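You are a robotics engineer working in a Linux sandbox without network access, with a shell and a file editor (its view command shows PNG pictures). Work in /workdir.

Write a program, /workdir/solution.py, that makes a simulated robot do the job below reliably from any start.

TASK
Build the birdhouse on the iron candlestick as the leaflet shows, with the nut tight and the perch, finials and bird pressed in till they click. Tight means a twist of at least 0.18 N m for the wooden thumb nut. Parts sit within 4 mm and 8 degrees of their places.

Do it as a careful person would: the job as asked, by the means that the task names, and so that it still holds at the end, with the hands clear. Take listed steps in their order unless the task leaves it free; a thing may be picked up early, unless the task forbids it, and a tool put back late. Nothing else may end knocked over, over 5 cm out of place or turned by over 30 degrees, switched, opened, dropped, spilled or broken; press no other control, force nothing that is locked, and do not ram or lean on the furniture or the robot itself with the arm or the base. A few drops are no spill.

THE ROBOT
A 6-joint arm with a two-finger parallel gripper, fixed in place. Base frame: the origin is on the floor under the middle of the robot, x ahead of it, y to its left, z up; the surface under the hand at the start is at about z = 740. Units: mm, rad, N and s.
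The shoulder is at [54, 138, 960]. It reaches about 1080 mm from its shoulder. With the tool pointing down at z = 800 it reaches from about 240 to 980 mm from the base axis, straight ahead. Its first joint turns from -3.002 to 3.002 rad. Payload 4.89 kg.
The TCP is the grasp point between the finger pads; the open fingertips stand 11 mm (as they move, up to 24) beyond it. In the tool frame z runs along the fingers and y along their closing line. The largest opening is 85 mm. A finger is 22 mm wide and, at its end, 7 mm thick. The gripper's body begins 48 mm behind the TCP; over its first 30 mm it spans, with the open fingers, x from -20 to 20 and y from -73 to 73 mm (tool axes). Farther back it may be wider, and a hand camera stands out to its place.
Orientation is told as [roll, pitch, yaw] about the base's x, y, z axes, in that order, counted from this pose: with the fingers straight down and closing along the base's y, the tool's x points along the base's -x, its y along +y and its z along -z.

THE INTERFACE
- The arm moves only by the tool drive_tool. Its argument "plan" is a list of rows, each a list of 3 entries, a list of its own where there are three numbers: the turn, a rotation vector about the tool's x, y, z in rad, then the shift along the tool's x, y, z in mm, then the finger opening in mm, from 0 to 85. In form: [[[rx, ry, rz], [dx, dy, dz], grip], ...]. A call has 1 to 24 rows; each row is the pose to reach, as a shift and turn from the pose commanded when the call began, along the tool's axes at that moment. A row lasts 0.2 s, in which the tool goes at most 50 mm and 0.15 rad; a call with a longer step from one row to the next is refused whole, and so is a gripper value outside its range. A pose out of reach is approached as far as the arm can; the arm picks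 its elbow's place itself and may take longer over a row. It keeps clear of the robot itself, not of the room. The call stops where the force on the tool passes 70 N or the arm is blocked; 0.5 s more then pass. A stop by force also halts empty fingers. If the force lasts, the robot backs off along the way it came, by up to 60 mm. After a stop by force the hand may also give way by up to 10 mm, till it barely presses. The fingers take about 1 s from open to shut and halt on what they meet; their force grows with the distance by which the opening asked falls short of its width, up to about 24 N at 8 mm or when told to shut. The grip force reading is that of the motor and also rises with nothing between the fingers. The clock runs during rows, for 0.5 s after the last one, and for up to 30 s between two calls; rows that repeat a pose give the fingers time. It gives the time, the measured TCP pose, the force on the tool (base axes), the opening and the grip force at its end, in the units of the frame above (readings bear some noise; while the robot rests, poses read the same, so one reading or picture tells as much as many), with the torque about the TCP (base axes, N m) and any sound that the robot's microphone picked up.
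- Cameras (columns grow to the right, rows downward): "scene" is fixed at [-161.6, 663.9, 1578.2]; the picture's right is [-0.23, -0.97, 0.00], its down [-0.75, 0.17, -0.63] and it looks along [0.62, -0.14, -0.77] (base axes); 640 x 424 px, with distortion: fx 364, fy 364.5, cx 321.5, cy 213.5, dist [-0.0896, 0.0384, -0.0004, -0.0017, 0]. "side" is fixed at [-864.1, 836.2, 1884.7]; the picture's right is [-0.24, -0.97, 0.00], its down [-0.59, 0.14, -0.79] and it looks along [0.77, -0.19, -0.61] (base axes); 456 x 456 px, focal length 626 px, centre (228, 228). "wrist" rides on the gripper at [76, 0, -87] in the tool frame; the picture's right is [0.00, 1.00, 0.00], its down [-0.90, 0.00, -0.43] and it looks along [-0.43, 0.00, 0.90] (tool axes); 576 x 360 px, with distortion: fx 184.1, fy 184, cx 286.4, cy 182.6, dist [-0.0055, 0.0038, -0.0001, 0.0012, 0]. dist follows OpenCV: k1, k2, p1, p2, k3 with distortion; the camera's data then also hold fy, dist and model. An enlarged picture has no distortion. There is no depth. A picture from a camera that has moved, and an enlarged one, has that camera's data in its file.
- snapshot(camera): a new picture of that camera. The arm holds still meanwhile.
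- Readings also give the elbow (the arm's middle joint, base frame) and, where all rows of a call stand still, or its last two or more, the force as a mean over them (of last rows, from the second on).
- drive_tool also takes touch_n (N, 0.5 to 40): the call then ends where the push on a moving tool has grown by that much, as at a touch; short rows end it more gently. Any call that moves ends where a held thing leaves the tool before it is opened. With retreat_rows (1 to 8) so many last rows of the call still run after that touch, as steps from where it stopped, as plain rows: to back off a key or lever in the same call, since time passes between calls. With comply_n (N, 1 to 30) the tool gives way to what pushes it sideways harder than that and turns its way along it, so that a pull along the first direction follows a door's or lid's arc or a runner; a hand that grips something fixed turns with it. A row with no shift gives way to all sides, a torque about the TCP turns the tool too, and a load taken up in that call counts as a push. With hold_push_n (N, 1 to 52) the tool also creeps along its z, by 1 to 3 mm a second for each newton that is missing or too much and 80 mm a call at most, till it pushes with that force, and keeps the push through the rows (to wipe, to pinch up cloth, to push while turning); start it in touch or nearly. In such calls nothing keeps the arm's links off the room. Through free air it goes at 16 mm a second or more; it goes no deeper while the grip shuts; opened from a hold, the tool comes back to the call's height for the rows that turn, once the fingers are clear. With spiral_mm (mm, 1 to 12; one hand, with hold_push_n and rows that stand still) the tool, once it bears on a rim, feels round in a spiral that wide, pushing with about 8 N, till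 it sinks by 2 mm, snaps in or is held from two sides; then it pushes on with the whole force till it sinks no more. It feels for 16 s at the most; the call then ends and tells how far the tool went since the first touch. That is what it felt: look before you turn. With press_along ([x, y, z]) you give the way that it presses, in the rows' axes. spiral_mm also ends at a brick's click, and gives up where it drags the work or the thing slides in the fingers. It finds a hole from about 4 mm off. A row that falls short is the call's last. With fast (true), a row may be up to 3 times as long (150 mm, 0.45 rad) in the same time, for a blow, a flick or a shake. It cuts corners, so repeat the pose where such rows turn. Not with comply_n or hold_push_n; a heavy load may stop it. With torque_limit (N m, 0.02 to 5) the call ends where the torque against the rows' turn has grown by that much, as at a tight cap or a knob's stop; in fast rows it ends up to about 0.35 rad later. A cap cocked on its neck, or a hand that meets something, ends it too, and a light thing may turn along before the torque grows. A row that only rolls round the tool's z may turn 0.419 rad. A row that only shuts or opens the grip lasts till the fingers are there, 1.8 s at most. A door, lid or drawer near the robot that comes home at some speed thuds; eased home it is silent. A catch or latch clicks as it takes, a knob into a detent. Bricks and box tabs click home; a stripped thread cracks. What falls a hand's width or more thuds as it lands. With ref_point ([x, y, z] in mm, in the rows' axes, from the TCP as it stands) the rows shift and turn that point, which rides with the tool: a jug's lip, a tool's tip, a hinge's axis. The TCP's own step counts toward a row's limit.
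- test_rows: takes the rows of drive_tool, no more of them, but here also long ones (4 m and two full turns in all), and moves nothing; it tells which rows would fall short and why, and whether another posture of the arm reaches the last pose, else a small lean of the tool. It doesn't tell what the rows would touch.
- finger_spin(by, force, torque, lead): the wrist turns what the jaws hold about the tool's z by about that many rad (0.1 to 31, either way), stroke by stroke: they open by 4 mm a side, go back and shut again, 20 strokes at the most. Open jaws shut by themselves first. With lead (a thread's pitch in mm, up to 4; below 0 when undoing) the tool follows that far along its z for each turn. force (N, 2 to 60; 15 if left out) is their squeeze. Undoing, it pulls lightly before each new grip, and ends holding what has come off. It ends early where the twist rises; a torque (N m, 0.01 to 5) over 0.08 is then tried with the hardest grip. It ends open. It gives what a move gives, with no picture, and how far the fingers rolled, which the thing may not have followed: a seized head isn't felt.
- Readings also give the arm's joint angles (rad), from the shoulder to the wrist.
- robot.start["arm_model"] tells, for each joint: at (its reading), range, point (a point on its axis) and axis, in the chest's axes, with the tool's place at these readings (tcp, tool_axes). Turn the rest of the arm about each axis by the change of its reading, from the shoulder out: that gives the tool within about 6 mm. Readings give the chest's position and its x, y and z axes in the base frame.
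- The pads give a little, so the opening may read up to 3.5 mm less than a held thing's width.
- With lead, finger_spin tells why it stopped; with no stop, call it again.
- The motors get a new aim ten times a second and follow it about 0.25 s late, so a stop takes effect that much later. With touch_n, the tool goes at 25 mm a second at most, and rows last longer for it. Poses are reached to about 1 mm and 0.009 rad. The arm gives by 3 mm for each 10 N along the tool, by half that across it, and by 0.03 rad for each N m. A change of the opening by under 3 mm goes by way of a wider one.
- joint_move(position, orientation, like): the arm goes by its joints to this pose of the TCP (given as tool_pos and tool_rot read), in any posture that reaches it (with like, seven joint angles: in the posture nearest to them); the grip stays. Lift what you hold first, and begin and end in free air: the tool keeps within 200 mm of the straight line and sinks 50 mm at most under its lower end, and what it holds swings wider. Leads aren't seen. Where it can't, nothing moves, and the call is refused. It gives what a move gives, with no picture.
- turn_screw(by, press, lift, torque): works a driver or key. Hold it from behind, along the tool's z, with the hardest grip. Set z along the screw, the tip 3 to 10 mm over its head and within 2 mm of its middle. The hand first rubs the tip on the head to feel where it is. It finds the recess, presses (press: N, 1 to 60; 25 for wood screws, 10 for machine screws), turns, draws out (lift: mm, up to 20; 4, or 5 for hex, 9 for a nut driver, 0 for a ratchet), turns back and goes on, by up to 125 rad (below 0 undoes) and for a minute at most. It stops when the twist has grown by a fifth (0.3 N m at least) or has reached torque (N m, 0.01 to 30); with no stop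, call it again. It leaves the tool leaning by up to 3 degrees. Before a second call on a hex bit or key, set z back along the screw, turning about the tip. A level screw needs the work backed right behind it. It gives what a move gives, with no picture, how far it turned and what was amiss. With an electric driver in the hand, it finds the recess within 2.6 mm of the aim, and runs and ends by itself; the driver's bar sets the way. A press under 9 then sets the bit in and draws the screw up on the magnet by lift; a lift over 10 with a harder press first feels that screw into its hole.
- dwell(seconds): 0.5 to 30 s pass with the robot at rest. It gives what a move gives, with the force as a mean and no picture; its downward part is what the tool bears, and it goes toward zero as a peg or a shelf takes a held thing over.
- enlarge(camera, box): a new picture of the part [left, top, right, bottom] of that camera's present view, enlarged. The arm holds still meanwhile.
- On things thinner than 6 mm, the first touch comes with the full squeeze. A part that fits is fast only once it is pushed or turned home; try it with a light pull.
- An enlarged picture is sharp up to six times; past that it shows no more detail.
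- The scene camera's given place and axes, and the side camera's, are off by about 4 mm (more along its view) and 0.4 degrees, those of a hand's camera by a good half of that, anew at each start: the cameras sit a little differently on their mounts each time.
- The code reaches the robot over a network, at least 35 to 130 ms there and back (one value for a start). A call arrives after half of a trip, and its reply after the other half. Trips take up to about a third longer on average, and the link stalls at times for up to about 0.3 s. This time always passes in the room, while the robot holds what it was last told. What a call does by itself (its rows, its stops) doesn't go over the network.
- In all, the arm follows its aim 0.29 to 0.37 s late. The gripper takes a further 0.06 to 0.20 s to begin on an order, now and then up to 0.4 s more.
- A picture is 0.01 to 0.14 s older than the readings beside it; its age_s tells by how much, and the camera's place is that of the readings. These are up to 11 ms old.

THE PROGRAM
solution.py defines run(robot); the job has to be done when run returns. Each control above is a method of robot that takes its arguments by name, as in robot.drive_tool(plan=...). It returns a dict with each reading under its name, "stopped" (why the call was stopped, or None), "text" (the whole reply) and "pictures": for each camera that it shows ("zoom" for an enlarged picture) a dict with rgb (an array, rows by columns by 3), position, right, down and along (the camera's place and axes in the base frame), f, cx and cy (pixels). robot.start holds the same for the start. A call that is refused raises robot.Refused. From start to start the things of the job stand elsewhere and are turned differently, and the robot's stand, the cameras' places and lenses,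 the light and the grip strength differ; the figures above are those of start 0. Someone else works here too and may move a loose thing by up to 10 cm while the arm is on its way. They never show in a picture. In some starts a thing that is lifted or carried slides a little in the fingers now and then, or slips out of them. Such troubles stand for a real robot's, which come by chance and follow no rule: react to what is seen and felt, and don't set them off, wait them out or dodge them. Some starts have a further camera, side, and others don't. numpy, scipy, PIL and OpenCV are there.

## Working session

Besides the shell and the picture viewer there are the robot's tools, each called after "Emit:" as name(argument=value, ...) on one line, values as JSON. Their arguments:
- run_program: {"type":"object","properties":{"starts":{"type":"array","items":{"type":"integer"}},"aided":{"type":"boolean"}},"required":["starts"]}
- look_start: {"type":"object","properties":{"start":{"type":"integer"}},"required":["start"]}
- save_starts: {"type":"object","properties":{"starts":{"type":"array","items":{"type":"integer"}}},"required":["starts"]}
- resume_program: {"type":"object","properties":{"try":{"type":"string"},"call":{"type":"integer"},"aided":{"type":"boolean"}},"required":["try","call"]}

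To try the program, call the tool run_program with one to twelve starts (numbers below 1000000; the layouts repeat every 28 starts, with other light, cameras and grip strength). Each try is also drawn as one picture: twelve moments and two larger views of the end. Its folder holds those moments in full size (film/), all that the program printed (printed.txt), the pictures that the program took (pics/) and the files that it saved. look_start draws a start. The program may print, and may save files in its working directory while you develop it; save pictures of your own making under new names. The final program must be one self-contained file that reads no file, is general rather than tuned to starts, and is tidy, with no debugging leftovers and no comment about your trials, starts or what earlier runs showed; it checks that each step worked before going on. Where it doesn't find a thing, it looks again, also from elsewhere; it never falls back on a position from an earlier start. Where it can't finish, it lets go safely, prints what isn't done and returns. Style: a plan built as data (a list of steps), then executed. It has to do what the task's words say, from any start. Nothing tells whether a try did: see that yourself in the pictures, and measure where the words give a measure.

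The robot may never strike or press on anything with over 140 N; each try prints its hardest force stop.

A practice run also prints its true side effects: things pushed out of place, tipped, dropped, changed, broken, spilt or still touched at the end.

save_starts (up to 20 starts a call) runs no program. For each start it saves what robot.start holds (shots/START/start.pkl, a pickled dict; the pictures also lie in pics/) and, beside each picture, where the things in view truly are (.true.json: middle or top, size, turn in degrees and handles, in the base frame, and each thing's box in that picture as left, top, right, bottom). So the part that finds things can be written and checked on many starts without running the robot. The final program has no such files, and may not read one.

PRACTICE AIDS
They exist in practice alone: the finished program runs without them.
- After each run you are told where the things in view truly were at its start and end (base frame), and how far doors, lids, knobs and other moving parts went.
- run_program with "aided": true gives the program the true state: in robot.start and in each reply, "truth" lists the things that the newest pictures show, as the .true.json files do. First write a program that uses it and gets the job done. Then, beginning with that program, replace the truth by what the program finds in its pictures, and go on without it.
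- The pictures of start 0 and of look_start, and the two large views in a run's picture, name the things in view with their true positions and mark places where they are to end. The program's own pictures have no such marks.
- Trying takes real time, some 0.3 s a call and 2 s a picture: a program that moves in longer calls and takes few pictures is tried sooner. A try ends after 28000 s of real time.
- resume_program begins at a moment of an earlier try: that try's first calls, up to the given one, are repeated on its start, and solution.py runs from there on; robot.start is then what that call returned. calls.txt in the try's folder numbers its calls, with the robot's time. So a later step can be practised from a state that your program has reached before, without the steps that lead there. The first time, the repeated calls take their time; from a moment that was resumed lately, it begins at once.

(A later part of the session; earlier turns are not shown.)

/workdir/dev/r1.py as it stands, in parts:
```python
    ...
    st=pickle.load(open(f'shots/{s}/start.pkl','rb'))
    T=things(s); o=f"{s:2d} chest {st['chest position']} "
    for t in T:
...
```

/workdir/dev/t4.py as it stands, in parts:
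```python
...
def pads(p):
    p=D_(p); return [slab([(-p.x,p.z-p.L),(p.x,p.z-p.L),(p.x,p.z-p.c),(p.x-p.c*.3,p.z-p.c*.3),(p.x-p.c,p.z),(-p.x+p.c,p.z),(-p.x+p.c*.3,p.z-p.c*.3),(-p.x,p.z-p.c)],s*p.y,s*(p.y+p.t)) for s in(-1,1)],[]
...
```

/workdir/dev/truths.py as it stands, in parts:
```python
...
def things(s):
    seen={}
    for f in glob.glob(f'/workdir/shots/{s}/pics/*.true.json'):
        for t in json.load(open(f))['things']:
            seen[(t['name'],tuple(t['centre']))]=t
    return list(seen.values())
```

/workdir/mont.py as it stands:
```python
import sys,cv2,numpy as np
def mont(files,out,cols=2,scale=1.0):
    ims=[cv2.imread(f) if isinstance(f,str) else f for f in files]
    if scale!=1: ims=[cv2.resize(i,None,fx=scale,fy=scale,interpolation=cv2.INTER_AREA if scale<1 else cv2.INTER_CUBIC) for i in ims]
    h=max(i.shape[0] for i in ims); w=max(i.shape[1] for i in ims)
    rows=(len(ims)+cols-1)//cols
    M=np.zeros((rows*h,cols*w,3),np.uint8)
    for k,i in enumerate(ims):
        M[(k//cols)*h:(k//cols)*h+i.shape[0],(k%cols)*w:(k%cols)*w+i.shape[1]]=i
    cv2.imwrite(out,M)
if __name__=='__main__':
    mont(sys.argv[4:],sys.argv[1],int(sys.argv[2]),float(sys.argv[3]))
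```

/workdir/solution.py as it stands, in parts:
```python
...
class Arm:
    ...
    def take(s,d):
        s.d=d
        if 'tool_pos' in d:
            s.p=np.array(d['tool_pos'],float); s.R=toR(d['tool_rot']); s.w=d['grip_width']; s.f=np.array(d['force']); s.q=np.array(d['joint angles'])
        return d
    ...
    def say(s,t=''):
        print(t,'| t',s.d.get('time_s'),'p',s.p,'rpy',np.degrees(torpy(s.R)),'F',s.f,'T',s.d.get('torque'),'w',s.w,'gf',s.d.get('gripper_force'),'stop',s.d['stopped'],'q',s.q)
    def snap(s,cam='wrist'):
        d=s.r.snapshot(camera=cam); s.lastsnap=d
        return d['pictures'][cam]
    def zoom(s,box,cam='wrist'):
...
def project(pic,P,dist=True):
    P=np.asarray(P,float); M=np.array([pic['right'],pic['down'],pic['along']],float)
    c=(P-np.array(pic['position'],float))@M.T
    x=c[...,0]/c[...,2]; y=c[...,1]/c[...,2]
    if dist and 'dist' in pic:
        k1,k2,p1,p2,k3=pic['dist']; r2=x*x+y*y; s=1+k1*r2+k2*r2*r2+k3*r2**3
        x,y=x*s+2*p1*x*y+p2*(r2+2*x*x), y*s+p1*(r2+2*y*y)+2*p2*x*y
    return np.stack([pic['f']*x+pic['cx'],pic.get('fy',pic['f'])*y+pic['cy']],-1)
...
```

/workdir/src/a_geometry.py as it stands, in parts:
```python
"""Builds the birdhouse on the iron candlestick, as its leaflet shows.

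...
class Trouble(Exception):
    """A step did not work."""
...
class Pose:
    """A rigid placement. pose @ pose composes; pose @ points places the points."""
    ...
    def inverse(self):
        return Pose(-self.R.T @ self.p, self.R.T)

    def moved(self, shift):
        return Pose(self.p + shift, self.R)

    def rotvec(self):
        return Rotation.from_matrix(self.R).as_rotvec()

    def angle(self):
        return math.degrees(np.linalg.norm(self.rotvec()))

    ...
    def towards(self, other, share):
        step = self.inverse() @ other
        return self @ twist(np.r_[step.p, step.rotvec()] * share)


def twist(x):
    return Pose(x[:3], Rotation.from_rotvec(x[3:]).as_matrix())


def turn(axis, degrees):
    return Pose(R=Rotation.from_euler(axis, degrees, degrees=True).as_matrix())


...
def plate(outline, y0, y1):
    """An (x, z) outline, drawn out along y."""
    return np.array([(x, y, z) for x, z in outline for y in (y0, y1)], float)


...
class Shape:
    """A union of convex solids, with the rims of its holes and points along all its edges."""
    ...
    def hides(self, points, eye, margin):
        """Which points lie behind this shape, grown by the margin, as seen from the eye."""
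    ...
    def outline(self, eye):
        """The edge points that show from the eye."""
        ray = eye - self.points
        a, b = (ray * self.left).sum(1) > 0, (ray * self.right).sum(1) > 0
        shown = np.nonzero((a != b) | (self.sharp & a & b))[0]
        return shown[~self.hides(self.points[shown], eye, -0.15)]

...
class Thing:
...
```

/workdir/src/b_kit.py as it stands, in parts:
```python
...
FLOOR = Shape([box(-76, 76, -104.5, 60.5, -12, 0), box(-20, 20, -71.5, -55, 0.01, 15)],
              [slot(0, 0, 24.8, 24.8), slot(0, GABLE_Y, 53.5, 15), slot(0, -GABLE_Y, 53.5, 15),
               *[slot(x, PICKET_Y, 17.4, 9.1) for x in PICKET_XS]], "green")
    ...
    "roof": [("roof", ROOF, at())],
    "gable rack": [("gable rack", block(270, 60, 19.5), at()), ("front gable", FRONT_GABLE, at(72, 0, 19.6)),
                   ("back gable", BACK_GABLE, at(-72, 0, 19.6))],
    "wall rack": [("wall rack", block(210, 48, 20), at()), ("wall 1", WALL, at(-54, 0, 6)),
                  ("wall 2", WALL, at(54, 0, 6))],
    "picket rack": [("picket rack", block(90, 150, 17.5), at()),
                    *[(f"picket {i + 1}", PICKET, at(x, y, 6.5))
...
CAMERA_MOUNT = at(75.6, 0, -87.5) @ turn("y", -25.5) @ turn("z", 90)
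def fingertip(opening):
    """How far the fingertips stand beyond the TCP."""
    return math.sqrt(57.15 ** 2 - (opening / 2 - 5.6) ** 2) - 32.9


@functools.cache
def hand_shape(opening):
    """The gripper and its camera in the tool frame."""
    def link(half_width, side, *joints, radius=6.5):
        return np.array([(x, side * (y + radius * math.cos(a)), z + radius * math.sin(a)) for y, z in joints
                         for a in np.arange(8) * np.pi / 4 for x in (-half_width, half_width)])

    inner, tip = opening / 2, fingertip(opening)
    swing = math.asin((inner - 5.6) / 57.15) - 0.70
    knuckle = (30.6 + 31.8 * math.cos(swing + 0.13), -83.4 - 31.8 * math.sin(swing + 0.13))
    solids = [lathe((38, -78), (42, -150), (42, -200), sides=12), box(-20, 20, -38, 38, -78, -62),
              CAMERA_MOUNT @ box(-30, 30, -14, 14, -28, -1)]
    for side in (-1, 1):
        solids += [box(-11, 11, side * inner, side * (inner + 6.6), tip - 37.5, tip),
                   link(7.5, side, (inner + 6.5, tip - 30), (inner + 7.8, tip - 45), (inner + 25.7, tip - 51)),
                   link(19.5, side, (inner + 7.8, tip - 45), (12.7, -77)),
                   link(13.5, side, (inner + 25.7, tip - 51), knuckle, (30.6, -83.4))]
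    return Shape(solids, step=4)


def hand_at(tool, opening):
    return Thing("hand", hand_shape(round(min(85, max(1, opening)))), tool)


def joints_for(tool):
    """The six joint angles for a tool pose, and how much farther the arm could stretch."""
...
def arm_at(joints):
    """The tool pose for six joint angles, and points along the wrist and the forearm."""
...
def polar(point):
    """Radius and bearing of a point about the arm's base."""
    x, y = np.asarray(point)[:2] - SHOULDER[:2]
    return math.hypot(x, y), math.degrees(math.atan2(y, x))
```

```bash
cd /workdir && cat > src/c_vision.py <<'EOF'
# ---------------------------------------------------------------- seeing

class View:
    """An undistorted picture with its camera's pose, and the hand as it stood."""

    def __init__(self, rgb, focal, centre, camera, hand):
        self.rgb, self.focal, self.centre, self.camera, self.hand = rgb, focal, np.array(centre), camera, hand
        self.smooth = cv2.GaussianBlur(rgb.astype(np.float32), (0, 0), 0.7)

    def pixels(self, local):
        return local[..., :2] / np.maximum(local[..., 2:], 1) * self.focal + self.centre

    def project(self, points):
        return self.pixels(self.camera.inverse() @ points)

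    def contains(self, pixels):
        return ((pixels > 2) & (pixels < np.array(self.rgb.shape[1::-1]) - 3)).all(-1)

    def shown(self, thing, others):
        """The edge points of a thing that lie in the picture with nothing before them."""
        index = thing.shape.outline(thing.pose.inverse() @ self.camera.p)
        local = self.camera.inverse() @ thing.pose @ thing.shape.points[index]
        index = index[self.contains(self.pixels(local)) & (local[:, 2] > 20)]
        for other in (self.hand, *others):
            if other.name != thing.name and len(index):
                back = other.pose.inverse()
                points = back @ thing.pose @ thing.shape.points[index]
                index = index[~other.shape.hides(points, back @ self.camera.p, 0.8)]
        return index


def sample(image, pixels):
    pixels = pixels.astype(np.float32)
    return cv2.remap(image, pixels[..., 0], pixels[..., 1], cv2.INTER_LINEAR, borderMode=cv2.BORDER_REPLICATE)


class Edges:
    """The edge points of some things that show in a view, paired with edges of the picture."""

    def __init__(self, view, things, others):
        picks = [(thing, view.shown(thing, others)) for thing in things]
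        self.view = view
        self.points = np.concatenate([t.pose @ t.shape.points[i] for t, i in picks])
        self.tangent = np.concatenate([t.shape.tangent[i] @ t.pose.R.T for t, i in picks])
        self.length = np.concatenate([t.shape.weight[i] for t, i in picks])

    def place(self, motion):
        """Projects the points after a motion of the things."""
        view = self.view
        to_camera = view.camera.inverse() @ motion
        local = to_camera @ self.points
        self.pixels, self.scale = view.pixels(local), view.focal / local[:, 2]
        along = view.pixels(local + self.tangent @ to_camera.R.T) - self.pixels
        size = np.linalg.norm(along, axis=1) + 1e-9
        self.along = along / size[:, None]
        self.normal = self.along[:, ::-1] * [-1, 1]
        self.expected = self.length * np.minimum(1, size / self.scale)

    def pair(self, motion, reach):
        """Finds the likeliest edge of the picture across each point, within about reach."""
        self.place(motion)
        span = int(max(3, reach * np.median(self.scale))) + 2
        steps = np.arange(-span, span + 1)
        grid = self.pixels[:, None] + steps[None, :, None] * self.normal[:, None]
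        profile = sum(sample(self.view.smooth, grid + k * self.along[:, None]) for k in (-2, 0, 2)) / 3
        slope = np.linalg.norm(profile[:, 2:] - profile[:, :-2], axis=2)
        before, middle, after = slope[:, :-2], slope[:, 1:-1], slope[:, 2:]
        strength = middle * ((middle >= before) & (middle > after))
        offset = steps[2:-2] + np.clip((before - after) / np.minimum(before - 2 * middle + after, -1e-6), -1, 1) / 2
        merit = strength ** 2.5 / (strength ** 2 + 64) * np.exp(-2 * (offset / span) ** 2)
        best = np.arange(len(merit)), merit.argmax(1)
        self.found = self.pixels + offset[best][:, None] * self.normal
        self.weight = self.expected * strength[best] ** 2 / (strength[best] ** 2 + 25)

    def misfit(self, motion, frame):
        """How far each point lies from its edge in pixels, and how that changes with a twist in the frame."""
        to_camera = self.view.camera.inverse()
        points = motion @ self.points
        local = to_camera @ points
        error = ((self.view.pixels(local) - self.found) * self.normal).sum(1)
        pull = np.c_[self.normal, -(self.normal * local[:, :2]).sum(1) / local[:, 2]] * self.scale[:, None]
        pull = pull @ (to_camera @ frame).R
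        return error, np.c_[pull, np.cross(frame.inverse() @ points, pull)]


ON_TABLE = (20, 20, 0.3, 0.1, 0.1, 10)
ANYWHERE = (10, 10, 5, 3, 3, 5)


def fit(things, views, others, frame, spread, reach):
    """Moves things as one body till their edges lie on those in the views.

    The spread is the doubt about their pose along and about the axes of the frame. Returns the motion and the
    share of the edges that the pictures bear out.
    """
    edges = [e for e in (Edges(view, things, [*others, *things]) for view in views) if len(e.points) > 5]
    stiffness = np.r_[spread[:3], np.radians(spread[3:])] ** -2.0
    x, motion = np.zeros(6), Pose()
    if not edges:
        return motion, 0.0
    for width in [*np.geomspace(reach, 0.7, 3 + round(2.5 * math.log(reach / 0.7))), 0.7]:
        for e in edges:
            e.pair(motion, width)
        for _ in range(3):
            matrix, vector = np.diag(stiffness), -stiffness * x
            for e in edges:
                error, jacobian = e.misfit(motion, frame)
                soft = np.maximum(0.6, width * e.scale / 4)
                weighted = jacobian.T * (e.weight / (1 + (error / soft) ** 2) ** 2 / (2 * soft) ** 2)
                matrix, vector = matrix + weighted @ jacobian, vector - weighted @ error
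            x += np.linalg.solve(matrix, vector)
            motion = frame @ twist(x) @ frame.inverse()
    borne = sum(e.weight[abs(e.misfit(motion, frame)[0]) < np.maximum(1, 0.5 * e.scale)].sum() for e in edges)
    return motion, borne / sum(e.expected.sum() for e in edges)


def calibrate(thing, views, others):
    """The true seat of the hand's camera and the pose of a thing, from views of it with the hand turned about."""
    corners, seen = thing.corners(), []
    for view in views:
        first, _ = fit([thing], [view], others, thing.pose, (10, 10, 5, 0.6, 0.6, 3), 14)
        rough = Thing(thing.name, thing.shape, first @ thing.pose)
        second, quality = fit([rough], [view], others, rough.pose, ANYWHERE, 2)
        if quality > 0.5:
            seen.append((view, view.project(second @ first @ corners)))
    if len(seen) < 3:
        raise Trouble("the hand's camera could not be calibrated")

    def misfit(x):
        points = thing.pose @ twist(x[6:]) @ thing.shape.corners
        return np.concatenate([x / ([5] * 3 + [0.01] * 3 + [20] * 3 + [0.004, 0.004, 0.2])] + [
            (view.pixels((view.camera @ twist(x[:6])).inverse() @ points) - pixels).ravel() for view, pixels in seen])

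    x = least_squares(misfit, np.zeros(12), loss="soft_l1", x_scale="jac").x
    return twist(x[:6]), thing.pose @ twist(x[6:])


EOF
cat > src/d_arm.py <<'EOF'
# ---------------------------------------------------------------- moving

class Arm:
    """The robot's controls, in poses of the base frame."""

    def __init__(self, robot):
        self.robot, self.mount, self.grip = robot, CAMERA_MOUNT, 85.0
        self.read(robot.start)
        self.aim = self.tool

    def read(self, reply):
        self.reply = reply
        self.tool = Pose(reply["tool_pos"], Rotation.from_euler("xyz", reply["tool_rot"]).as_matrix() @ DOWN.R)
        self.opening, self.force = reply["grip_width"], np.array(reply["force"])

    def follow(self, waypoints, stride=45.0, **options):
        """Goes straight from one pose to the next. Returns why it was stopped, if it was."""
        poses = [self.aim]
        for goal in waypoints:
            start = poses[-1]
            step = start.inverse() @ goal
            count = max(1, math.ceil(np.linalg.norm(step.p) / stride), math.ceil(step.angle() / min(7, stride / 4)))
            poses += [start.towards(goal, (k + 1) / count) for k in range(count)]
        poses = poses[1:]
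        while poses:
            steps = [self.aim.inverse() @ pose for pose in poses[:24]]
            steps = list(itertools.takewhile(lambda s: s.angle() < 110, steps))
            goal, poses = poses[len(steps) - 1], poses[len(steps):]
            plan = [[s.rotvec().tolist(), s.p.tolist(), self.grip] for s in steps]
            self.read(self.robot.drive_tool(plan=plan, **options))
            strayed = np.linalg.norm(self.tool.p - goal.p) > 5 or {"comply_n", "hold_push_n"} & set(options)
            self.aim = self.tool if strayed or self.reply["stopped"] else goal.towards(self.tool, 0.35)
            if self.reply["stopped"]:
                return self.reply["stopped"]
        return None

    def set_grip(self, opening):
        self.grip = float(opening)
        self.read(self.robot.drive_tool(plan=[[[0, 0, 0], [0, 0, 0], self.grip]]))

    def rest(self, seconds=0.5):
        self.read(self.robot.dwell(seconds=seconds))

    def look(self, points, margin=12.0):
        """An enlarged picture from the hand's camera that takes in the points."""
        wide = self.robot.start["pictures"]["wrist"]
        camera, size = self.tool @ self.mount, np.array(wide["rgb"].shape[1::-1], float)
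        local = camera.inverse() @ points
        depth = np.maximum(local[:, 2:], 30)
        pixels = local[:, :2] / depth * wide["f"] + [wide["cx"], wide["cy"]]
        low, high = (pixels - margin * wide["f"] / depth).min(0), (pixels + margin * wide["f"] / depth).max(0)
        half = size / 2 * np.clip(((high - low) / size).max(), 1 / 6, 1)
        centre = np.clip((low + high) / 2, half, size - half)
        return self.enlarge(np.r_[centre - half, centre + half])

    def enlarge(self, corners):
        picture = self.robot.enlarge(camera="wrist", box=[float(c) for c in corners])["pictures"]["zoom"]
        return View(picture["rgb"], picture["f"], (picture["cx"] - 0.5, picture["cy"] - 0.5),
                    self.tool @ self.mount, hand_at(self.tool, self.opening))


def outward(point):
    return turn("z", polar(point)[1]) @ X


def rise(pose, height):
    """Poses that go up to a height, drawn in as far as the arm's reach demands."""
    path = []
    while pose.p[2] < height - 0.1:
        pose = pose.moved(Z * min(25, height - pose.p[2]))
        while joints_for(pose)[1] < 4 and polar(pose.p)[0] > 400:
            pose = pose.moved(-2 * outward(pose.p))
        path.append(pose)
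    return path


def swing(start, goal):
    """Poses from start to goal with the joints turning evenly, so that the wrist stays within its range."""
    a, b = joints_for(start)[0], joints_for(goal)[0]
    count = math.ceil(max(abs(b - a).max() / 0.11, np.linalg.norm(goal.p - start.p) / 40, 1))
    return [arm_at(a + (b - a) * k / count)[0] for k in range(1, count)] + [goal]


EOF
cat > dev/harness.py <<'EOF'


# ---- dev harness
import pickle as _pk, os as _os, time as _time
np.set_printoptions(precision=2, suppress=True, linewidth=170)
Pose.__repr__ = lambda s: f"<{s.p} {Rotation.from_matrix(s.R).as_euler('xyz', degrees=True)}>"
_N = [0]
def overlay(view, things, others=(), s=1.5, colour=(0, 255, 255)):
    im = cv2.resize(view.rgb[..., ::-1], None, fx=s, fy=s, interpolation=cv2.INTER_CUBIC)
    for t in things:
        for uv in view.project(t.pose @ t.shape.points[view.shown(t, [*others, *things])]):
            cv2.circle(im, tuple(np.round(((uv + .5) * s - .5) * 16).astype(int)), 14, colour, -1, cv2.LINE_AA, 4)
    return im
def show(view, things, others=(), tag=''):
    _N[0] += 1
    cv2.imwrite(f'v{_N[0]:03d}_{tag.replace(" ", "_")}.jpg', overlay(view, things, others), [1, 88])
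def say(arm, tag=''):
    r = arm.reply
    extra = {k: v for k, v in r.items() if k not in ('stopped', 'time_s', 'tool_pos', 'tool_rot', 'force', 'torque', 'grip_width', 'gripper_force', 'joint angles', 'elbow', 'chest position', 'chest axes', 'text', 'pictures', 'truth', 'arm_model')}
    print(tag, '| t', r['time_s'], arm.tool @ DOWN.inverse(), 'F', arm.force, 'T', r.get('torque'), 'w', arm.opening, 'gf', r.get('gripper_force'), 'stop', r['stopped'], extra or '')
def scene_view(arm, point, size=250, cam='scene'):
    c = arm.robot.start['pictures'][cam] if cam in arm.robot.start['pictures'] else None
    U, _, V = np.linalg.svd(np.array([c['right'], c['down'], c['along']], float).T); P = Pose(c['position'], U @ V)
    l = P.inverse() @ np.asarray(point, float); uv = l[:2] / l[2]
    if 'dist' in c: r2 = uv @ uv; uv = uv * (1 + c['dist'][0] * r2 + c['dist'][1] * r2 * r2)
    uv = uv * c['f'] + [c['cx'], c['cy']]; wh = np.array(c['rgb'].shape[1::-1], float); h = wh / 2 * min(1, max(1 / 6, size * c['f'] / l[2] / wh[1]))
    uv = np.clip(uv, h, wh - h)
    p = arm.robot.enlarge(camera=cam, box=[float(v) for v in np.r_[uv - h, uv + h]])['pictures']['zoom']
    U, _, V = np.linalg.svd(np.array([p['right'], p['down'], p['along']], float).T)
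    return View(p['rgb'], p['f'], (p['cx'] - .5, p['cy'] - .5), Pose(p['position'], U @ V), Thing('none', NUT, at()))
def seeds(start):
    """group poses from the saved truth of a layout"""
    import json, glob
    T = {}
    for f in glob.glob(f'/workdir/shots/{start % 28}/pics/*.true.json'):
        for t in json.load(open(f))['things']: T[(t['name'], tuple(t['centre']))] = t
    T = list(T.values()); z = 740.4
    def all_(n): return [t for t in T if n in t['name']]
    def P(t): return at(*t['centre'][:2], z, t['yaw'])
    def mean(ts): return at(*np.mean([t['centre'][:2] for t in ts], 0), z, ts[0]['yaw'])
    G = {'floor': P(all_('floor')[0]) @ at(0, 22), 'candlestick': P(all_('candle')[0]), 'nut': P(all_('nut')[0]), 'roof': P(all_('roof')[0]),
         'gable rack': mean(all_('gable')) @ at(0, -2.5), 'wall rack': mean(all_('wall')), 'picket rack': mean(all_('picket'))}
    if all_('perch'): G['tray'] = P(all_('perch')[0]) @ at(24, 40)
    return {n: Thing(n, s, G[g] @ p) for g in G for n, s, p in GROUPS[g]}
EOF
cat > dev/e2.py <<'EOF'
START=0
def run(robot):
    a=Arm(robot); W=seeds(START); out={}
    def travel(goal,h=1000):
        up=rise(a.aim,h); dn=rise(goal,h)[::-1]+[goal]
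        r=a.follow(up+swing((up or [a.aim])[-1],dn[0])+dn[1:])
        if r: say(a,'STOP')
    def camera_at(point,dist,yaw,tilt,off=10):
        R=turn('z',yaw)@turn('y',tilt)@DOWN
        return R.moved(np.array(point)-R@(CAMERA_MOUNT@turn('x',off)@(Z*dist)))
    # overview
    az=49
    travel(camera_at(SHOULDER*[1,1,0]+turn('z',az)@[780,0,740],600,az,-20,15),1100); a.rest(); say(a,'over')
    out['tiles']=[a.enlarge([x,y,x+192,y+120]) for y in(0,120) for x in(0,192,384)]
    for yaw in (0,90):
        travel(at(330,480,1000,yaw)@DOWN,1000); a.set_grip(85 if yaw==0 else 6)
        for g in ((85,6) if yaw==0 else (6,)):
            a.set_grip(g)
            for cam in('scene','side'):
                v=scene_view(a,a.tool@[20,0,-60],260,cam); show(v,[hand_at(a.tool,a.opening)],tag='hand')
    a.set_grip(85)
    f=W['floor']; az=polar(f.middle())[1]; views=[]
    for yaw,tilt in((-75,0),(0,-28),(0,8),(75,0)):
        travel(camera_at(f.middle(),250,az+yaw,tilt),960); a.rest(); say(a,'cal'); views.append(a.look(f.corners(),20))
    t=_time.time(); cal,f.pose=calibrate(f,views,list(W.values())); print(cal,f.pose,_time.time()-t)
    a.mount=a.mount@cal
    for v in views:
        v.camera=v.camera@cal; print(fit([f],[v],list(W.values()),f.pose,ON_TABLE,2)); show(v,[f],W.values(),'floor')
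    out['cal']=views
    _pk.dump({k:[(v.rgb,v.focal,v.centre,(v.camera.p,v.camera.R),(v.hand.pose.p,v.hand.pose.R)) for v in vs] for k,vs in out.items()},open('views.pkl','wb'))
EOF
cat > mk.sh <<'EOF'
#!/bin/sh
cat src/*.py dev/harness.py "$@" > solution.py
EOF
chmod +x mk.sh; ./mk.sh dev/e2.py; python3 -c "exec(open('solution.py').read()); print(seeds(0).keys())"
```

```text
dict_keys(['floor', 'candlestick', 'nut', 'roof', 'gable rack', 'front gable', 'back gable', 'wall rack', 'wall 1', 'wall 2', 'picket rack', 'picket 1', 'picket 2', 'picket 3', 'picket 4', 'picket 5', 'picket 6', 'tray', 'perch', 'finial 1', 'finial 2', 'bird'])
```

Emit:
run_program(starts=[0], aided=true)

```text
start 0: the program ran to its end; ended at 41 s after 34 calls; force stops 0; side effects: none; picture: runs/011_start0/film.png
truly, at the start (base frame, mm): iron candlestick middle [453.0, 491.0, 787.0], turned -29.0 degrees; birdhouse floor middle [267.0, 565.0, 753.0], turned -39.0 degrees; plain back gable middle [273.0, 825.0, 815.0], turned -49.0 degrees; front gable middle [367.0, 716.0, 816.0], turned -49.0 degrees; side wall middle [606.0, 518.0, 784.0], turned -41.0 degrees; side wall middle [688.0, 448.0, 784.0], turned -41.0 degrees; birdhouse roof middle [501.0, 308.0, 786.0], turned -132.0 degrees; fence picket middle [688.0, 313.0, 773.0], turned -42.0 degrees; fence picket middle [722.0, 350.0, 773.0], turned -42.0 degrees; fence picket middle [756.0, 387.0, 773.0], turned -42.0 degrees; fence picket middle [724.0, 281.0, 773.0], turned -42.0 degrees; fence picket middle [757.0, 317.0, 773.0], turned -42.0 degrees; fence picket middle [791.0, 354.0, 773.0], turned -42.0 degrees; wooden thumb nut middle [498.0, 632.0, 749.0], turned -141.0 degrees; pine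 perch middle [103.0, 710.0, 777.0], turned -72.0 degrees; ridge finial middle [179.0, 735.0, 774.0], turned -72.0 degrees
truly, at the end (base frame, mm): iron candlestick middle [453.0, 491.0, 787.0], turned -29.0 degrees; birdhouse floor middle [267.0, 565.0, 753.0], turned -39.0 degrees; plain back gable middle [273.0, 825.0, 815.0], turned -49.0 degrees; front gable middle [367.0, 716.0, 816.0], turned -49.0 degrees; side wall middle [606.0, 518.0, 784.0], turned -41.0 degrees; side wall middle [688.0, 448.0, 784.0], turned -41.0 degrees; birdhouse roof middle [501.0, 308.0, 786.0], turned -132.0 degrees; fence picket middle [688.0, 313.0, 773.0], turned -42.0 degrees; fence picket middle [722.0, 350.0, 773.0], turned -42.0 degrees; fence picket middle [756.0, 387.0, 773.0], turned -42.0 degrees; fence picket middle [724.0, 281.0, 773.0], turned -42.0 degrees; fence picket middle [757.0, 317.0, 773.0], turned -42.0 degrees; fence picket middle [791.0, 354.0, 773.0], turned -42.0 degrees; wooden thumb nut middle [498.0, 632.0, 749.0], turned -141.0 degrees; pine perch middle [103.0, 710.0, 777.0], turned -72.0 degrees; ridge finial middle [179.0, 735.0, 774.0], turned -72.0 degrees
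over | t 4.0 <[ 436.6  434.6 1199.6] [  0.23 -19.82  48.82]> F [-0.2  0.9 -0.1] T [0.02, 0.02, 0.0] w 85.4 gf 0.0 stop None {'mean force': [0.27, 0.08, -0.16]}
cal | t 25.1 <[276.3 562.7 906.7] [-0.11 -0.11 -4.93]> F [0.2 0.4 0.6] T [-0.02, 0.01, 0.02] w 85.5 gf 0.1 stop None {'mean force': [-0.06, -0.11, 0.11]}
cal | t 30.8 <[244.8 505.9 893.7] [  0.23 -27.9   69.79]> F [-0.7 -0.5  0.6] T [-0.02, 0.0, 0.01] w 85.5 gf 0.1 stop None {'mean force': [-0.33, 0.14, 0.14]}
cal | t 35.7 <[277.  593.5 905.3] [-0.11  7.96 70.02]> F [-0.6  0.6  0.2] T [-0.02, -0.04, 0.0] w 85.5 gf 0.1 stop None {'mean force': [-0.08, 0.0, -0.07]}
cal | t 41.2 <[260.2 570.4 908.2] [ -0.11  -0.11 144.9 ]> F [ 0.   0.1 -0.4] T [-0.04, -0.04, 0.0] w 85.5 gf 0.1 stop None {'mean force': [0.27, 0.02, 0.23]}
<[ 0.77 -4.43 -0.7 ] [-0.04  0.24 -0.15]> <[280.43 581.79 752.08] [ -0.05   0.02 -39.08]> 0.19586753845214844
(<[0. 0. 0.] [0. 0. 0.]>, 0.0)
(<[0. 0. 0.] [0. 0. 0.]>, 0.0)
(<[0. 0. 0.] [0. 0. 0.]>, 0.0)
(<[0. 0. 0.] [0. 0. 0.]>, 0.0)
```

```bash
cd /workdir && ls runs/011_start0; python3 mont.py /tmp/m.png 3 0.65 runs/011_start0/v0*.jpg
```

```text
calls.txt
film
film.png
pics
printed.txt
solution.py
v001_hand.jpg
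v002_hand.jpg
v003_hand.jpg
v004_hand.jpg
v005_hand.jpg
v006_hand.jpg
v007_floor.jpg
v008_floor.jpg
v009_floor.jpg
v010_floor.jpg
views.pkl
```

View /tmp/m.png

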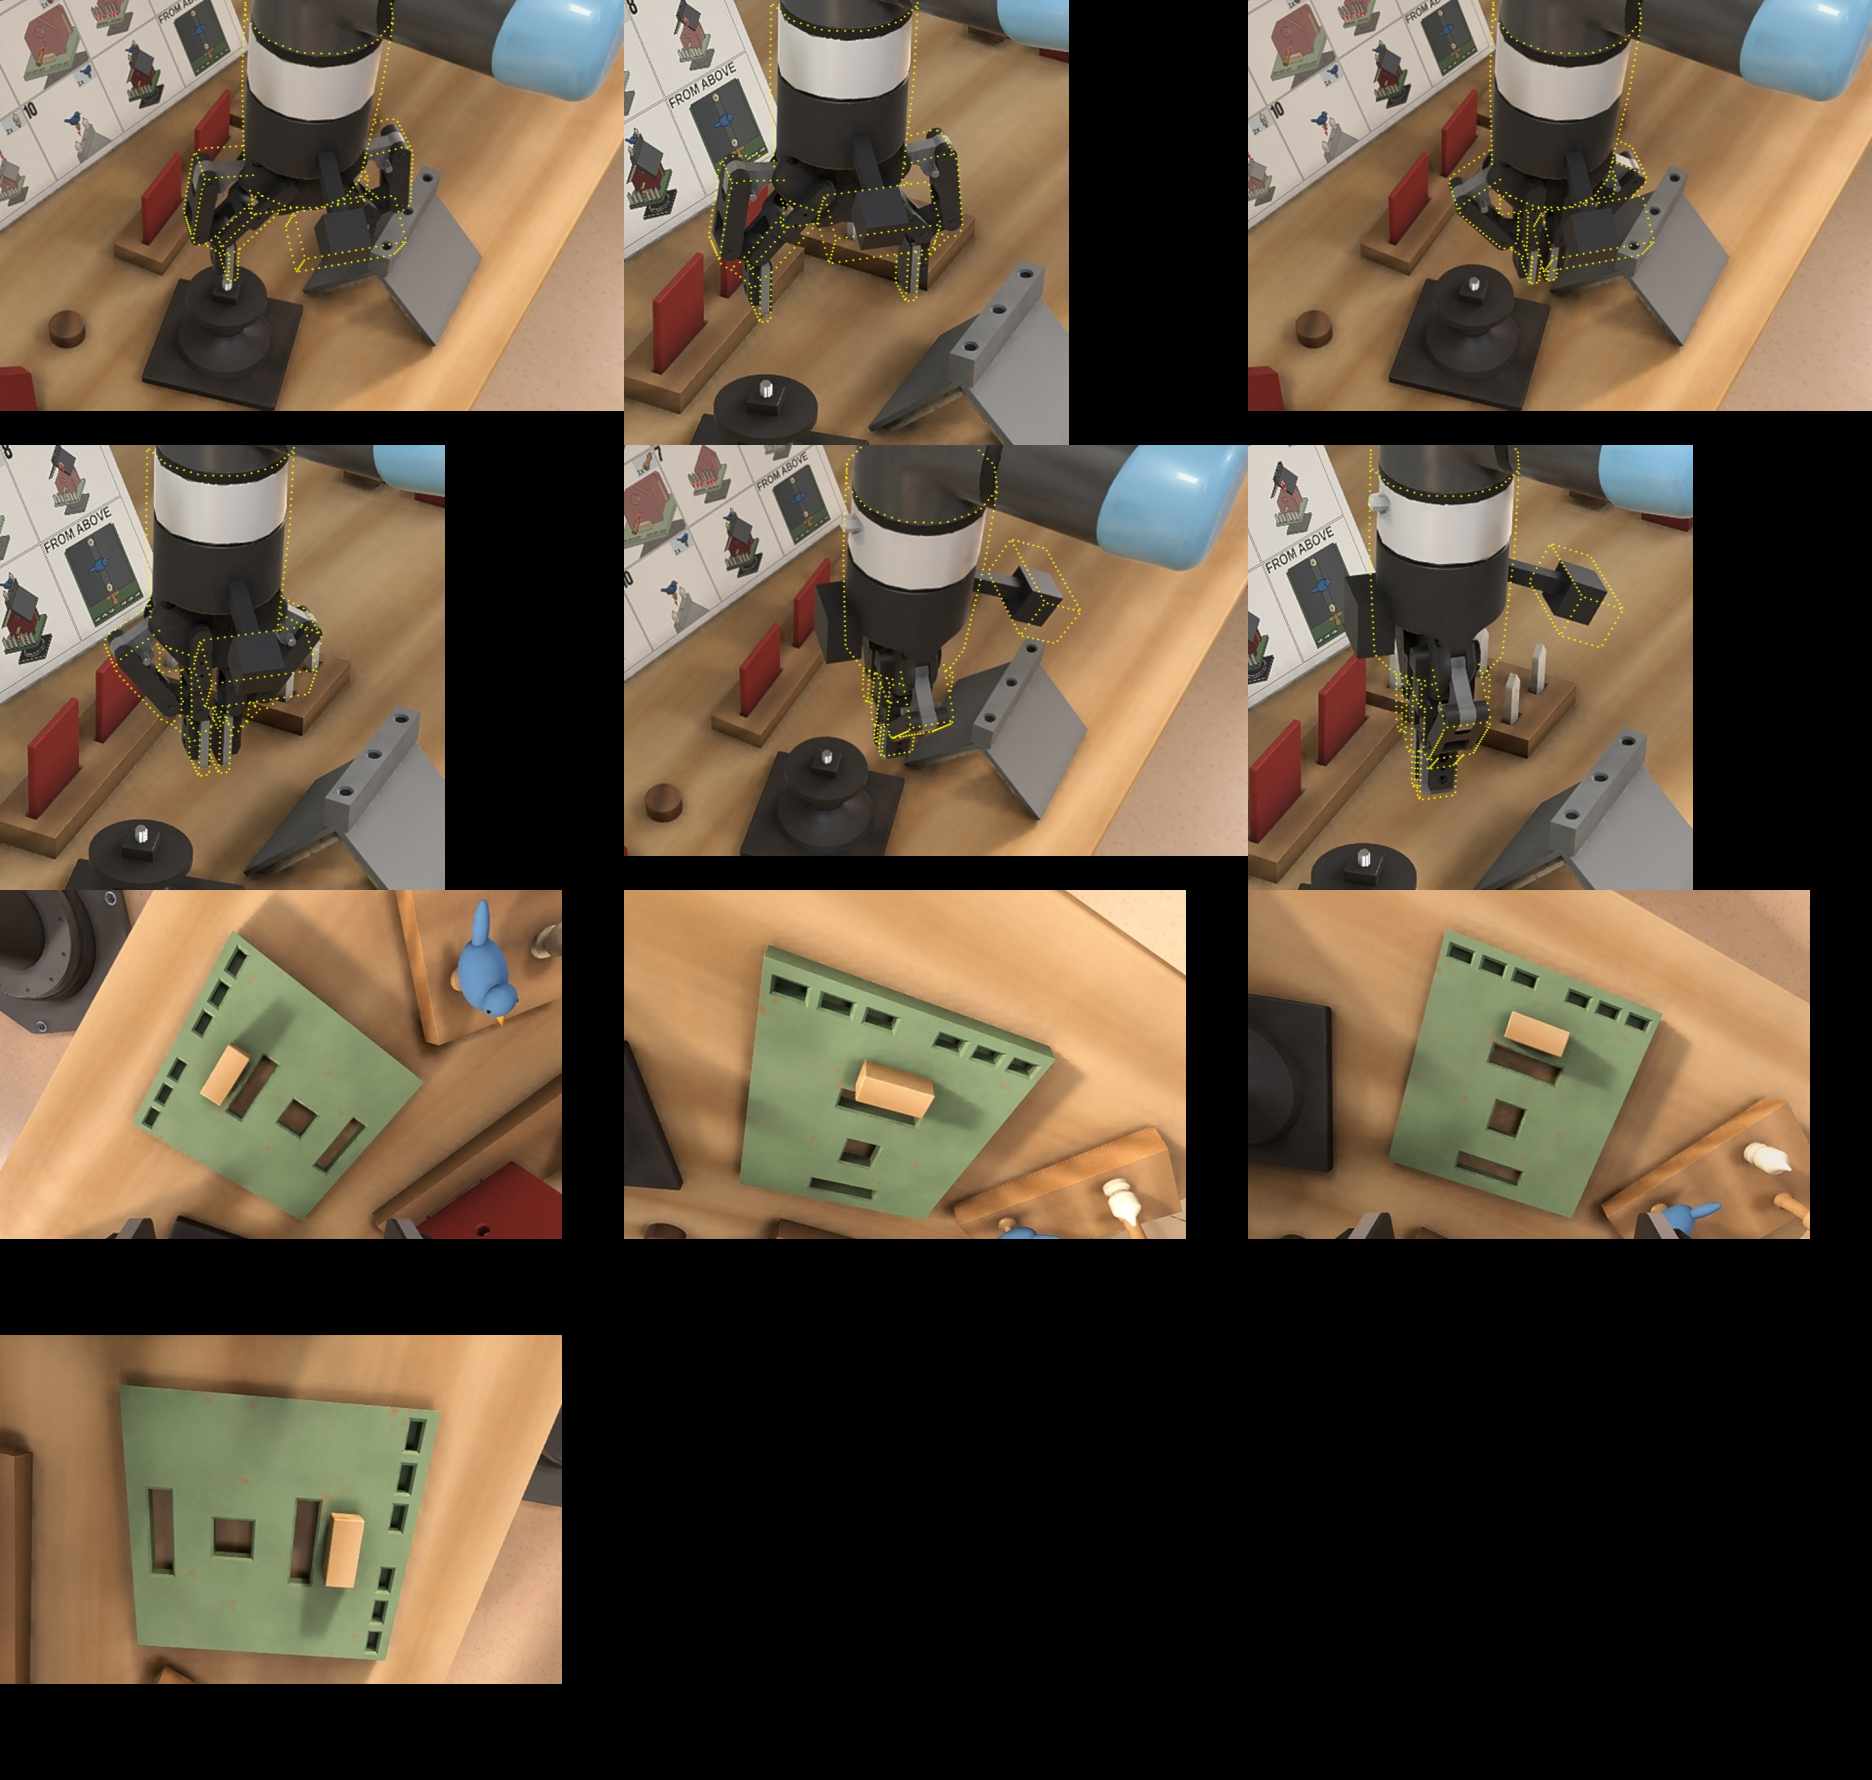

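```bash
cd /workdir && python3 - <<'EOF'
import re
s=open('src/b_kit.py').read()
s=s.replace("""              CAMERA_MOUNT @ box(-30, 30, -14, 14, -28, -1)]
    for side in (-1, 1):
        solids += [box(-11, 11, side * inner, side * (inner + 6.6), tip - 37.5, tip),
""","""              box(-56, -38, -17, 17, -135, -70), CAMERA_MOUNT @ box(-19, 19, -19, 19, -32, -8), *pads(opening)]
    for side in (-1, 1):
        solids += [""")
s=s.replace("solids += [                   link(7.5","solids += [link(7.5")
s=s.replace('''@functools.cache
def hand_shape''','''def pads(opening):
    tip = fingertip(opening)
    half = [(11, tip - 37.5), (11, tip - 4), (9.8, tip - 1.2), (7, tip)]
    outline = [(s * x, z) for x, z in half for s in (-1, 1)]
    return [plate(outline, s * opening / 2, s * (opening / 2 + 6.6)) for s in (-1, 1)]


@functools.cache
def hand_shape''')
open('src/b_kit.py','w').write(s)
EOF
cat > dev/off.py <<'EOF'
import glob,sys,pickle
sys.path.insert(0,'/workdir')
for f in sorted(glob.glob('/workdir/src/*.py'))+['/workdir/dev/harness.py']: exec(compile(open(f).read(),f,'exec'))
from mont import mont
def load(path):
    D=pickle.load(open(path,'rb'))
    return {k:[View(r,f,c,Pose(*cam),hand_at(Pose(*h),85)) for r,f,c,cam,h in vs] for k,vs in D.items()}
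def old(p):
    T=Pose(*p['tool']); return View(p['rgb'],p['f'],(p['cx']-.5,p['cy']-.5),T@CAMERA_MOUNT,hand_at(T,p['w']))
EOF
cat > /tmp/t.py <<'EOF'
exec(open('/workdir/dev/off.py').read())
S=pickle.load(open('/workdir/runs/010_start0/survey.pkl','rb'))
W=seeds(0); f=W['floor']
for name,V in (('old',[old(p) for p in S['floor']]),('old4',[old(p) for p in S['floor'][:4]]),('new',load('runs/011_start0/views.pkl')['cal'])):
    for v in V: v.camera=v.camera@at(0,0,0)
    cal,P=calibrate(f,V,[]); print(name,cal,P)
    for v in V:
        v.camera=v.camera@cal; m,q=fit([Thing('floor',FLOOR,P)],[v],[],P,ON_TABLE,2); print('    ',P.inverse()@m@P,round(q,2))
    for p in S['hand'][:3]:
        v=old(p); v.camera=v.camera@cal; t=Thing('hand',Shape(pads(p['w'])),v.hand.pose)
        m,q=fit([t],[v],[],t.pose,(3,3,3,.01,.01,.01),4); print('  pads',p['w'],t.pose.inverse()@m@t.pose,round(q,2))
EOF
python3 /tmp/t.py
```

```text
old <[ 1.8  -3.66 -1.33] [ 0.04 -0.04  0.  ]> <[280.69 581.71 752.69] [ -0.03   0.04 -39.3 ]>
     <[ 0.11  0.01 -0.02] [-0.02 -0.01  0.02]> 0.74
     <[ 0.02 -0.26  0.17] [-0.04 -0.04 -0.03]> 0.82
     <[-0.03 -0.01  0.06] [-0.03  0.03  0.05]> 0.8
     <[-0.06 -0.05  0.01] [-0.01 -0.04 -0.07]> 0.81
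     <[-0.08  0.15 -0.06] [ 0.02  0.03 -0.07]> 0.79
     <[ 0.08 -0.04  0.15] [0.02 0.01 0.  ]> 0.77
     <[ 0.    0.   -0.01] [-0.02 -0.    0.02]> 0.69
     <[-0.43 -0.09  0.2 ] [-0.01 -0.07 -0.  ]> 0.67
     <[-0.23  0.09 -0.08] [ 0.01 -0.03  0.02]> 0.85
  pads 85.4 <[-0.11  0.1  -0.37] [-0. -0.  0.]> 0.81
  pads 60.4 <[-0.15  0.14 -0.47] [ 0. -0.  0.]> 0.83
  pads 40.6 <[-0.52  0.14 -0.12] [ 0. -0.  0.]> 0.85
old4 <[ 1.81 -4.23 -0.8 ] [-0.02 -0.06  0.08]> <[280.7  581.69 752.16] [ -0.08   0.03 -39.37]>
     <[ 0.03 -0.03 -0.16] [ 0.   -0.    0.03]> 0.74
     <[ 0.07 -0.11  0.15] [ 0.02 -0.02 -0.03]> 0.82
     <[-0.1   0.04 -0.04] [-0.02  0.03  0.05]> 0.8
     <[ 0.01 -0.05 -0.1 ] [-0.   -0.02 -0.07]> 0.81
  pads 85.4 <[0.11 0.01 0.27] [-0. -0.  0.]> 0.81
  pads 60.4 <[0.08 0.06 0.18] [ 0. -0.  0.]> 0.82
  pads 40.6 <[-0.3   0.08  0.54] [ 0. -0.  0.]> 0.84
new <[-0.21 -0.12 -0.01] [-0.02  0.06 -0.1 ]> <[280.39 581.82 752.07] [ -0.04   0.02 -38.97]>
     <[0.12 0.11 0.01] [ 0.03  0.01 -0.02]> 0.74
     <[-0.13 -0.18  0.12] [-0.01  0.    0.02]> 0.8
     <[ 0.22 -0.08  0.02] [-0.02  0.01 -0.01]> 0.76
     <[-0.06  0.06 -0.1 ] [-0.04 -0.    0.02]> 0.82
  pads 85.4 <[-0.86 -0.1   1.34] [0. 0. 0.]> 0.31
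  pads 60.4 <[-2.12 -0.89  0.75] [ 0. -0.  0.]> 0.55
  pads 40.6 <[-2.81 -1.06  1.45] [0. 0. 0.]> 0.44
```

```bash
cd /workdir && python3 - <<'EOF'
s=open('src/c_vision.py').read()
i=s.index('def calibrate')
s=s[:i]+'''def calibrate(thing, views, finger_view, fingers):
    """Corrects the views for the true seat of the hand's camera. Returns that correction and the thing's pose.

    The views show the thing with the hand turned about. The finger view shows the finger pads.
    """
    def sighting(target, view, spread, reach):
        motion, _ = fit([target], [view], [], target.pose, spread, reach)
        rough = Thing(target.name, target.shape, motion @ target.pose)
        motion, quality = fit([rough], [view], [], rough.pose, (3, 3, 3, 2, 2, 2), 1.5)
        return [(view, target, view.project(motion @ rough.corners()))] if quality > 0.5 else []

    def misfit(x):
        errors = [x / ([5] * 3 + [0.01] * 3 + [20] * 3 + [0.002, 0.002, 0.2])]
        for view, target, pixels in seen:
            pose = target.pose @ twist(x[6:]) if target is thing else target.pose
            error = view.pixels((view.camera @ twist(x[:6])).inverse() @ pose @ target.shape.corners) - pixels
            errors.append(error.ravel() * 4 / math.sqrt(len(error)))
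        return np.concatenate(errors)

    thing, correction = Thing(thing.name, thing.shape, thing.pose), Pose()
    for spread, reach, with_fingers in ((10, 10, 5, 0.6, 0.6, 3), 14, False), ((2, 2, 2, 0.3, 0.3, 1), 2.5, True):
        seen = [s for view in views for s in sighting(thing, view, spread, reach)]
        if len(seen) < 3:
            raise Trouble("the hand's camera could not be calibrated")
        if with_fingers:
            seen += sighting(fingers, finger_view, spread, reach)
        x = least_squares(misfit, np.zeros(12), loss="soft_l1", x_scale="jac").x
        thing.pose, correction = thing.pose @ twist(x[6:]), correction @ twist(x[:6])
        for view in (*views, finger_view):
            view.camera = view.camera @ twist(x[:6])
    return correction, thing.pose


'''
open('src/c_vision.py','w').write(s)
EOF
cat > /tmp/t.py <<'EOF'
exec(open('/workdir/dev/off.py').read())
S=pickle.load(open('/workdir/runs/010_start0/survey.pkl','rb'))
W=seeds(0); f=W['floor']
new=load('runs/011_start0/views.pkl')['cal']
for v in new: v.camera=v.hand.pose@CAMERA_MOUNT
for name,V in (('old',[old(p) for p in S['floor']]),('old4',[old(p) for p in S['floor'][:4]]),('new',new)):
    p=S['hand'][0]; pv=old(p); t=Thing('hand',Shape(pads(85.2)),pv.hand.pose)
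    cal,P=calibrate(f,V,pv,t); print(name,cal,P)
    for v in V:
        m,q=fit([Thing('floor',FLOOR,P)],[v],[],P,ON_TABLE,2); print('    ',P.inverse()@m@P,round(q,2))
    m,q=fit([t],[pv],[],t.pose,(3,3,3,.01,.01,1),4); print('  pads',p['w'],t.pose.inverse()@m@t.pose,round(q,2))
EOF
python3 /tmp/t.py
```

```text
old <[ 1.62 -3.92 -0.84] [ 0.04 -0.01 -0.  ]> <[280.64 581.73 752.27] [ -0.05   0.01 -39.28]>
     <[ 0.2   0.02 -0.12] [-0.01  0.    0.03]> 0.74
     <[ 0.11 -0.05  0.11] [-0.03 -0.02 -0.03]> 0.82
     <[-0.01 -0.03 -0.04] [-0.02  0.04  0.05]> 0.8
     <[-0.    0.02 -0.1 ] [-0.01 -0.03 -0.07]> 0.81
     <[ 0.03  0.05 -0.17] [ 0.04  0.04 -0.07]> 0.79
     <[ 0.01 -0.09  0.06] [0.03 0.01 0.02]> 0.77
     <[-0.14  0.   -0.07] [-0.02  0.    0.03]> 0.69
     <[-0.11 -0.09  0.13] [ 0.   -0.04 -0.  ]> 0.67
     <[-0.13 -0.09 -0.16] [ 0.02 -0.02  0.03]> 0.85
  pads 85.4 <[ 0.07  0.02 -0.05] [ 0.   -0.    0.08]> 0.8
old4 <[ 1.62 -3.86 -0.81] [ 0.06 -0.    0.01]> <[280.68 581.72 752.27] [ -0.1    0.02 -39.29]>
     <[ 0.09 -0.02 -0.13] [-0.01  0.    0.03]> 0.74
     <[ 0.02 -0.07  0.06] [-0.02 -0.02 -0.03]> 0.82
     <[-0.08  0.02 -0.06] [-0.    0.04  0.05]> 0.8
     <[-0.01 -0.04 -0.13] [-0.   -0.04 -0.08]> 0.81
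  pads 85.4 <[ 0.04  0.03 -0.02] [ 0.  -0.   0.1]> 0.8
new <[ 1.19 -3.84 -0.8 ] [ 0.07  0.14 -0.13]> <[280.44 581.79 752.26] [ -0.06  -0.   -39.14]>
     <[ 0.14  0.12 -0.02] [ 0.01  0.02 -0.  ]> 0.75
     <[-0.11 -0.23  0.07] [-0.06  0.   -0.  ]> 0.79
     <[ 0.22 -0.05  0.02] [-0.04  0.    0.  ]> 0.76
     <[-0.07  0.06 -0.09] [-0.02 -0.03  0.03]> 0.82
  pads 85.4 <[ 0.02 -0.01 -0.01] [-0.    0.   -0.02]> 0.81
```

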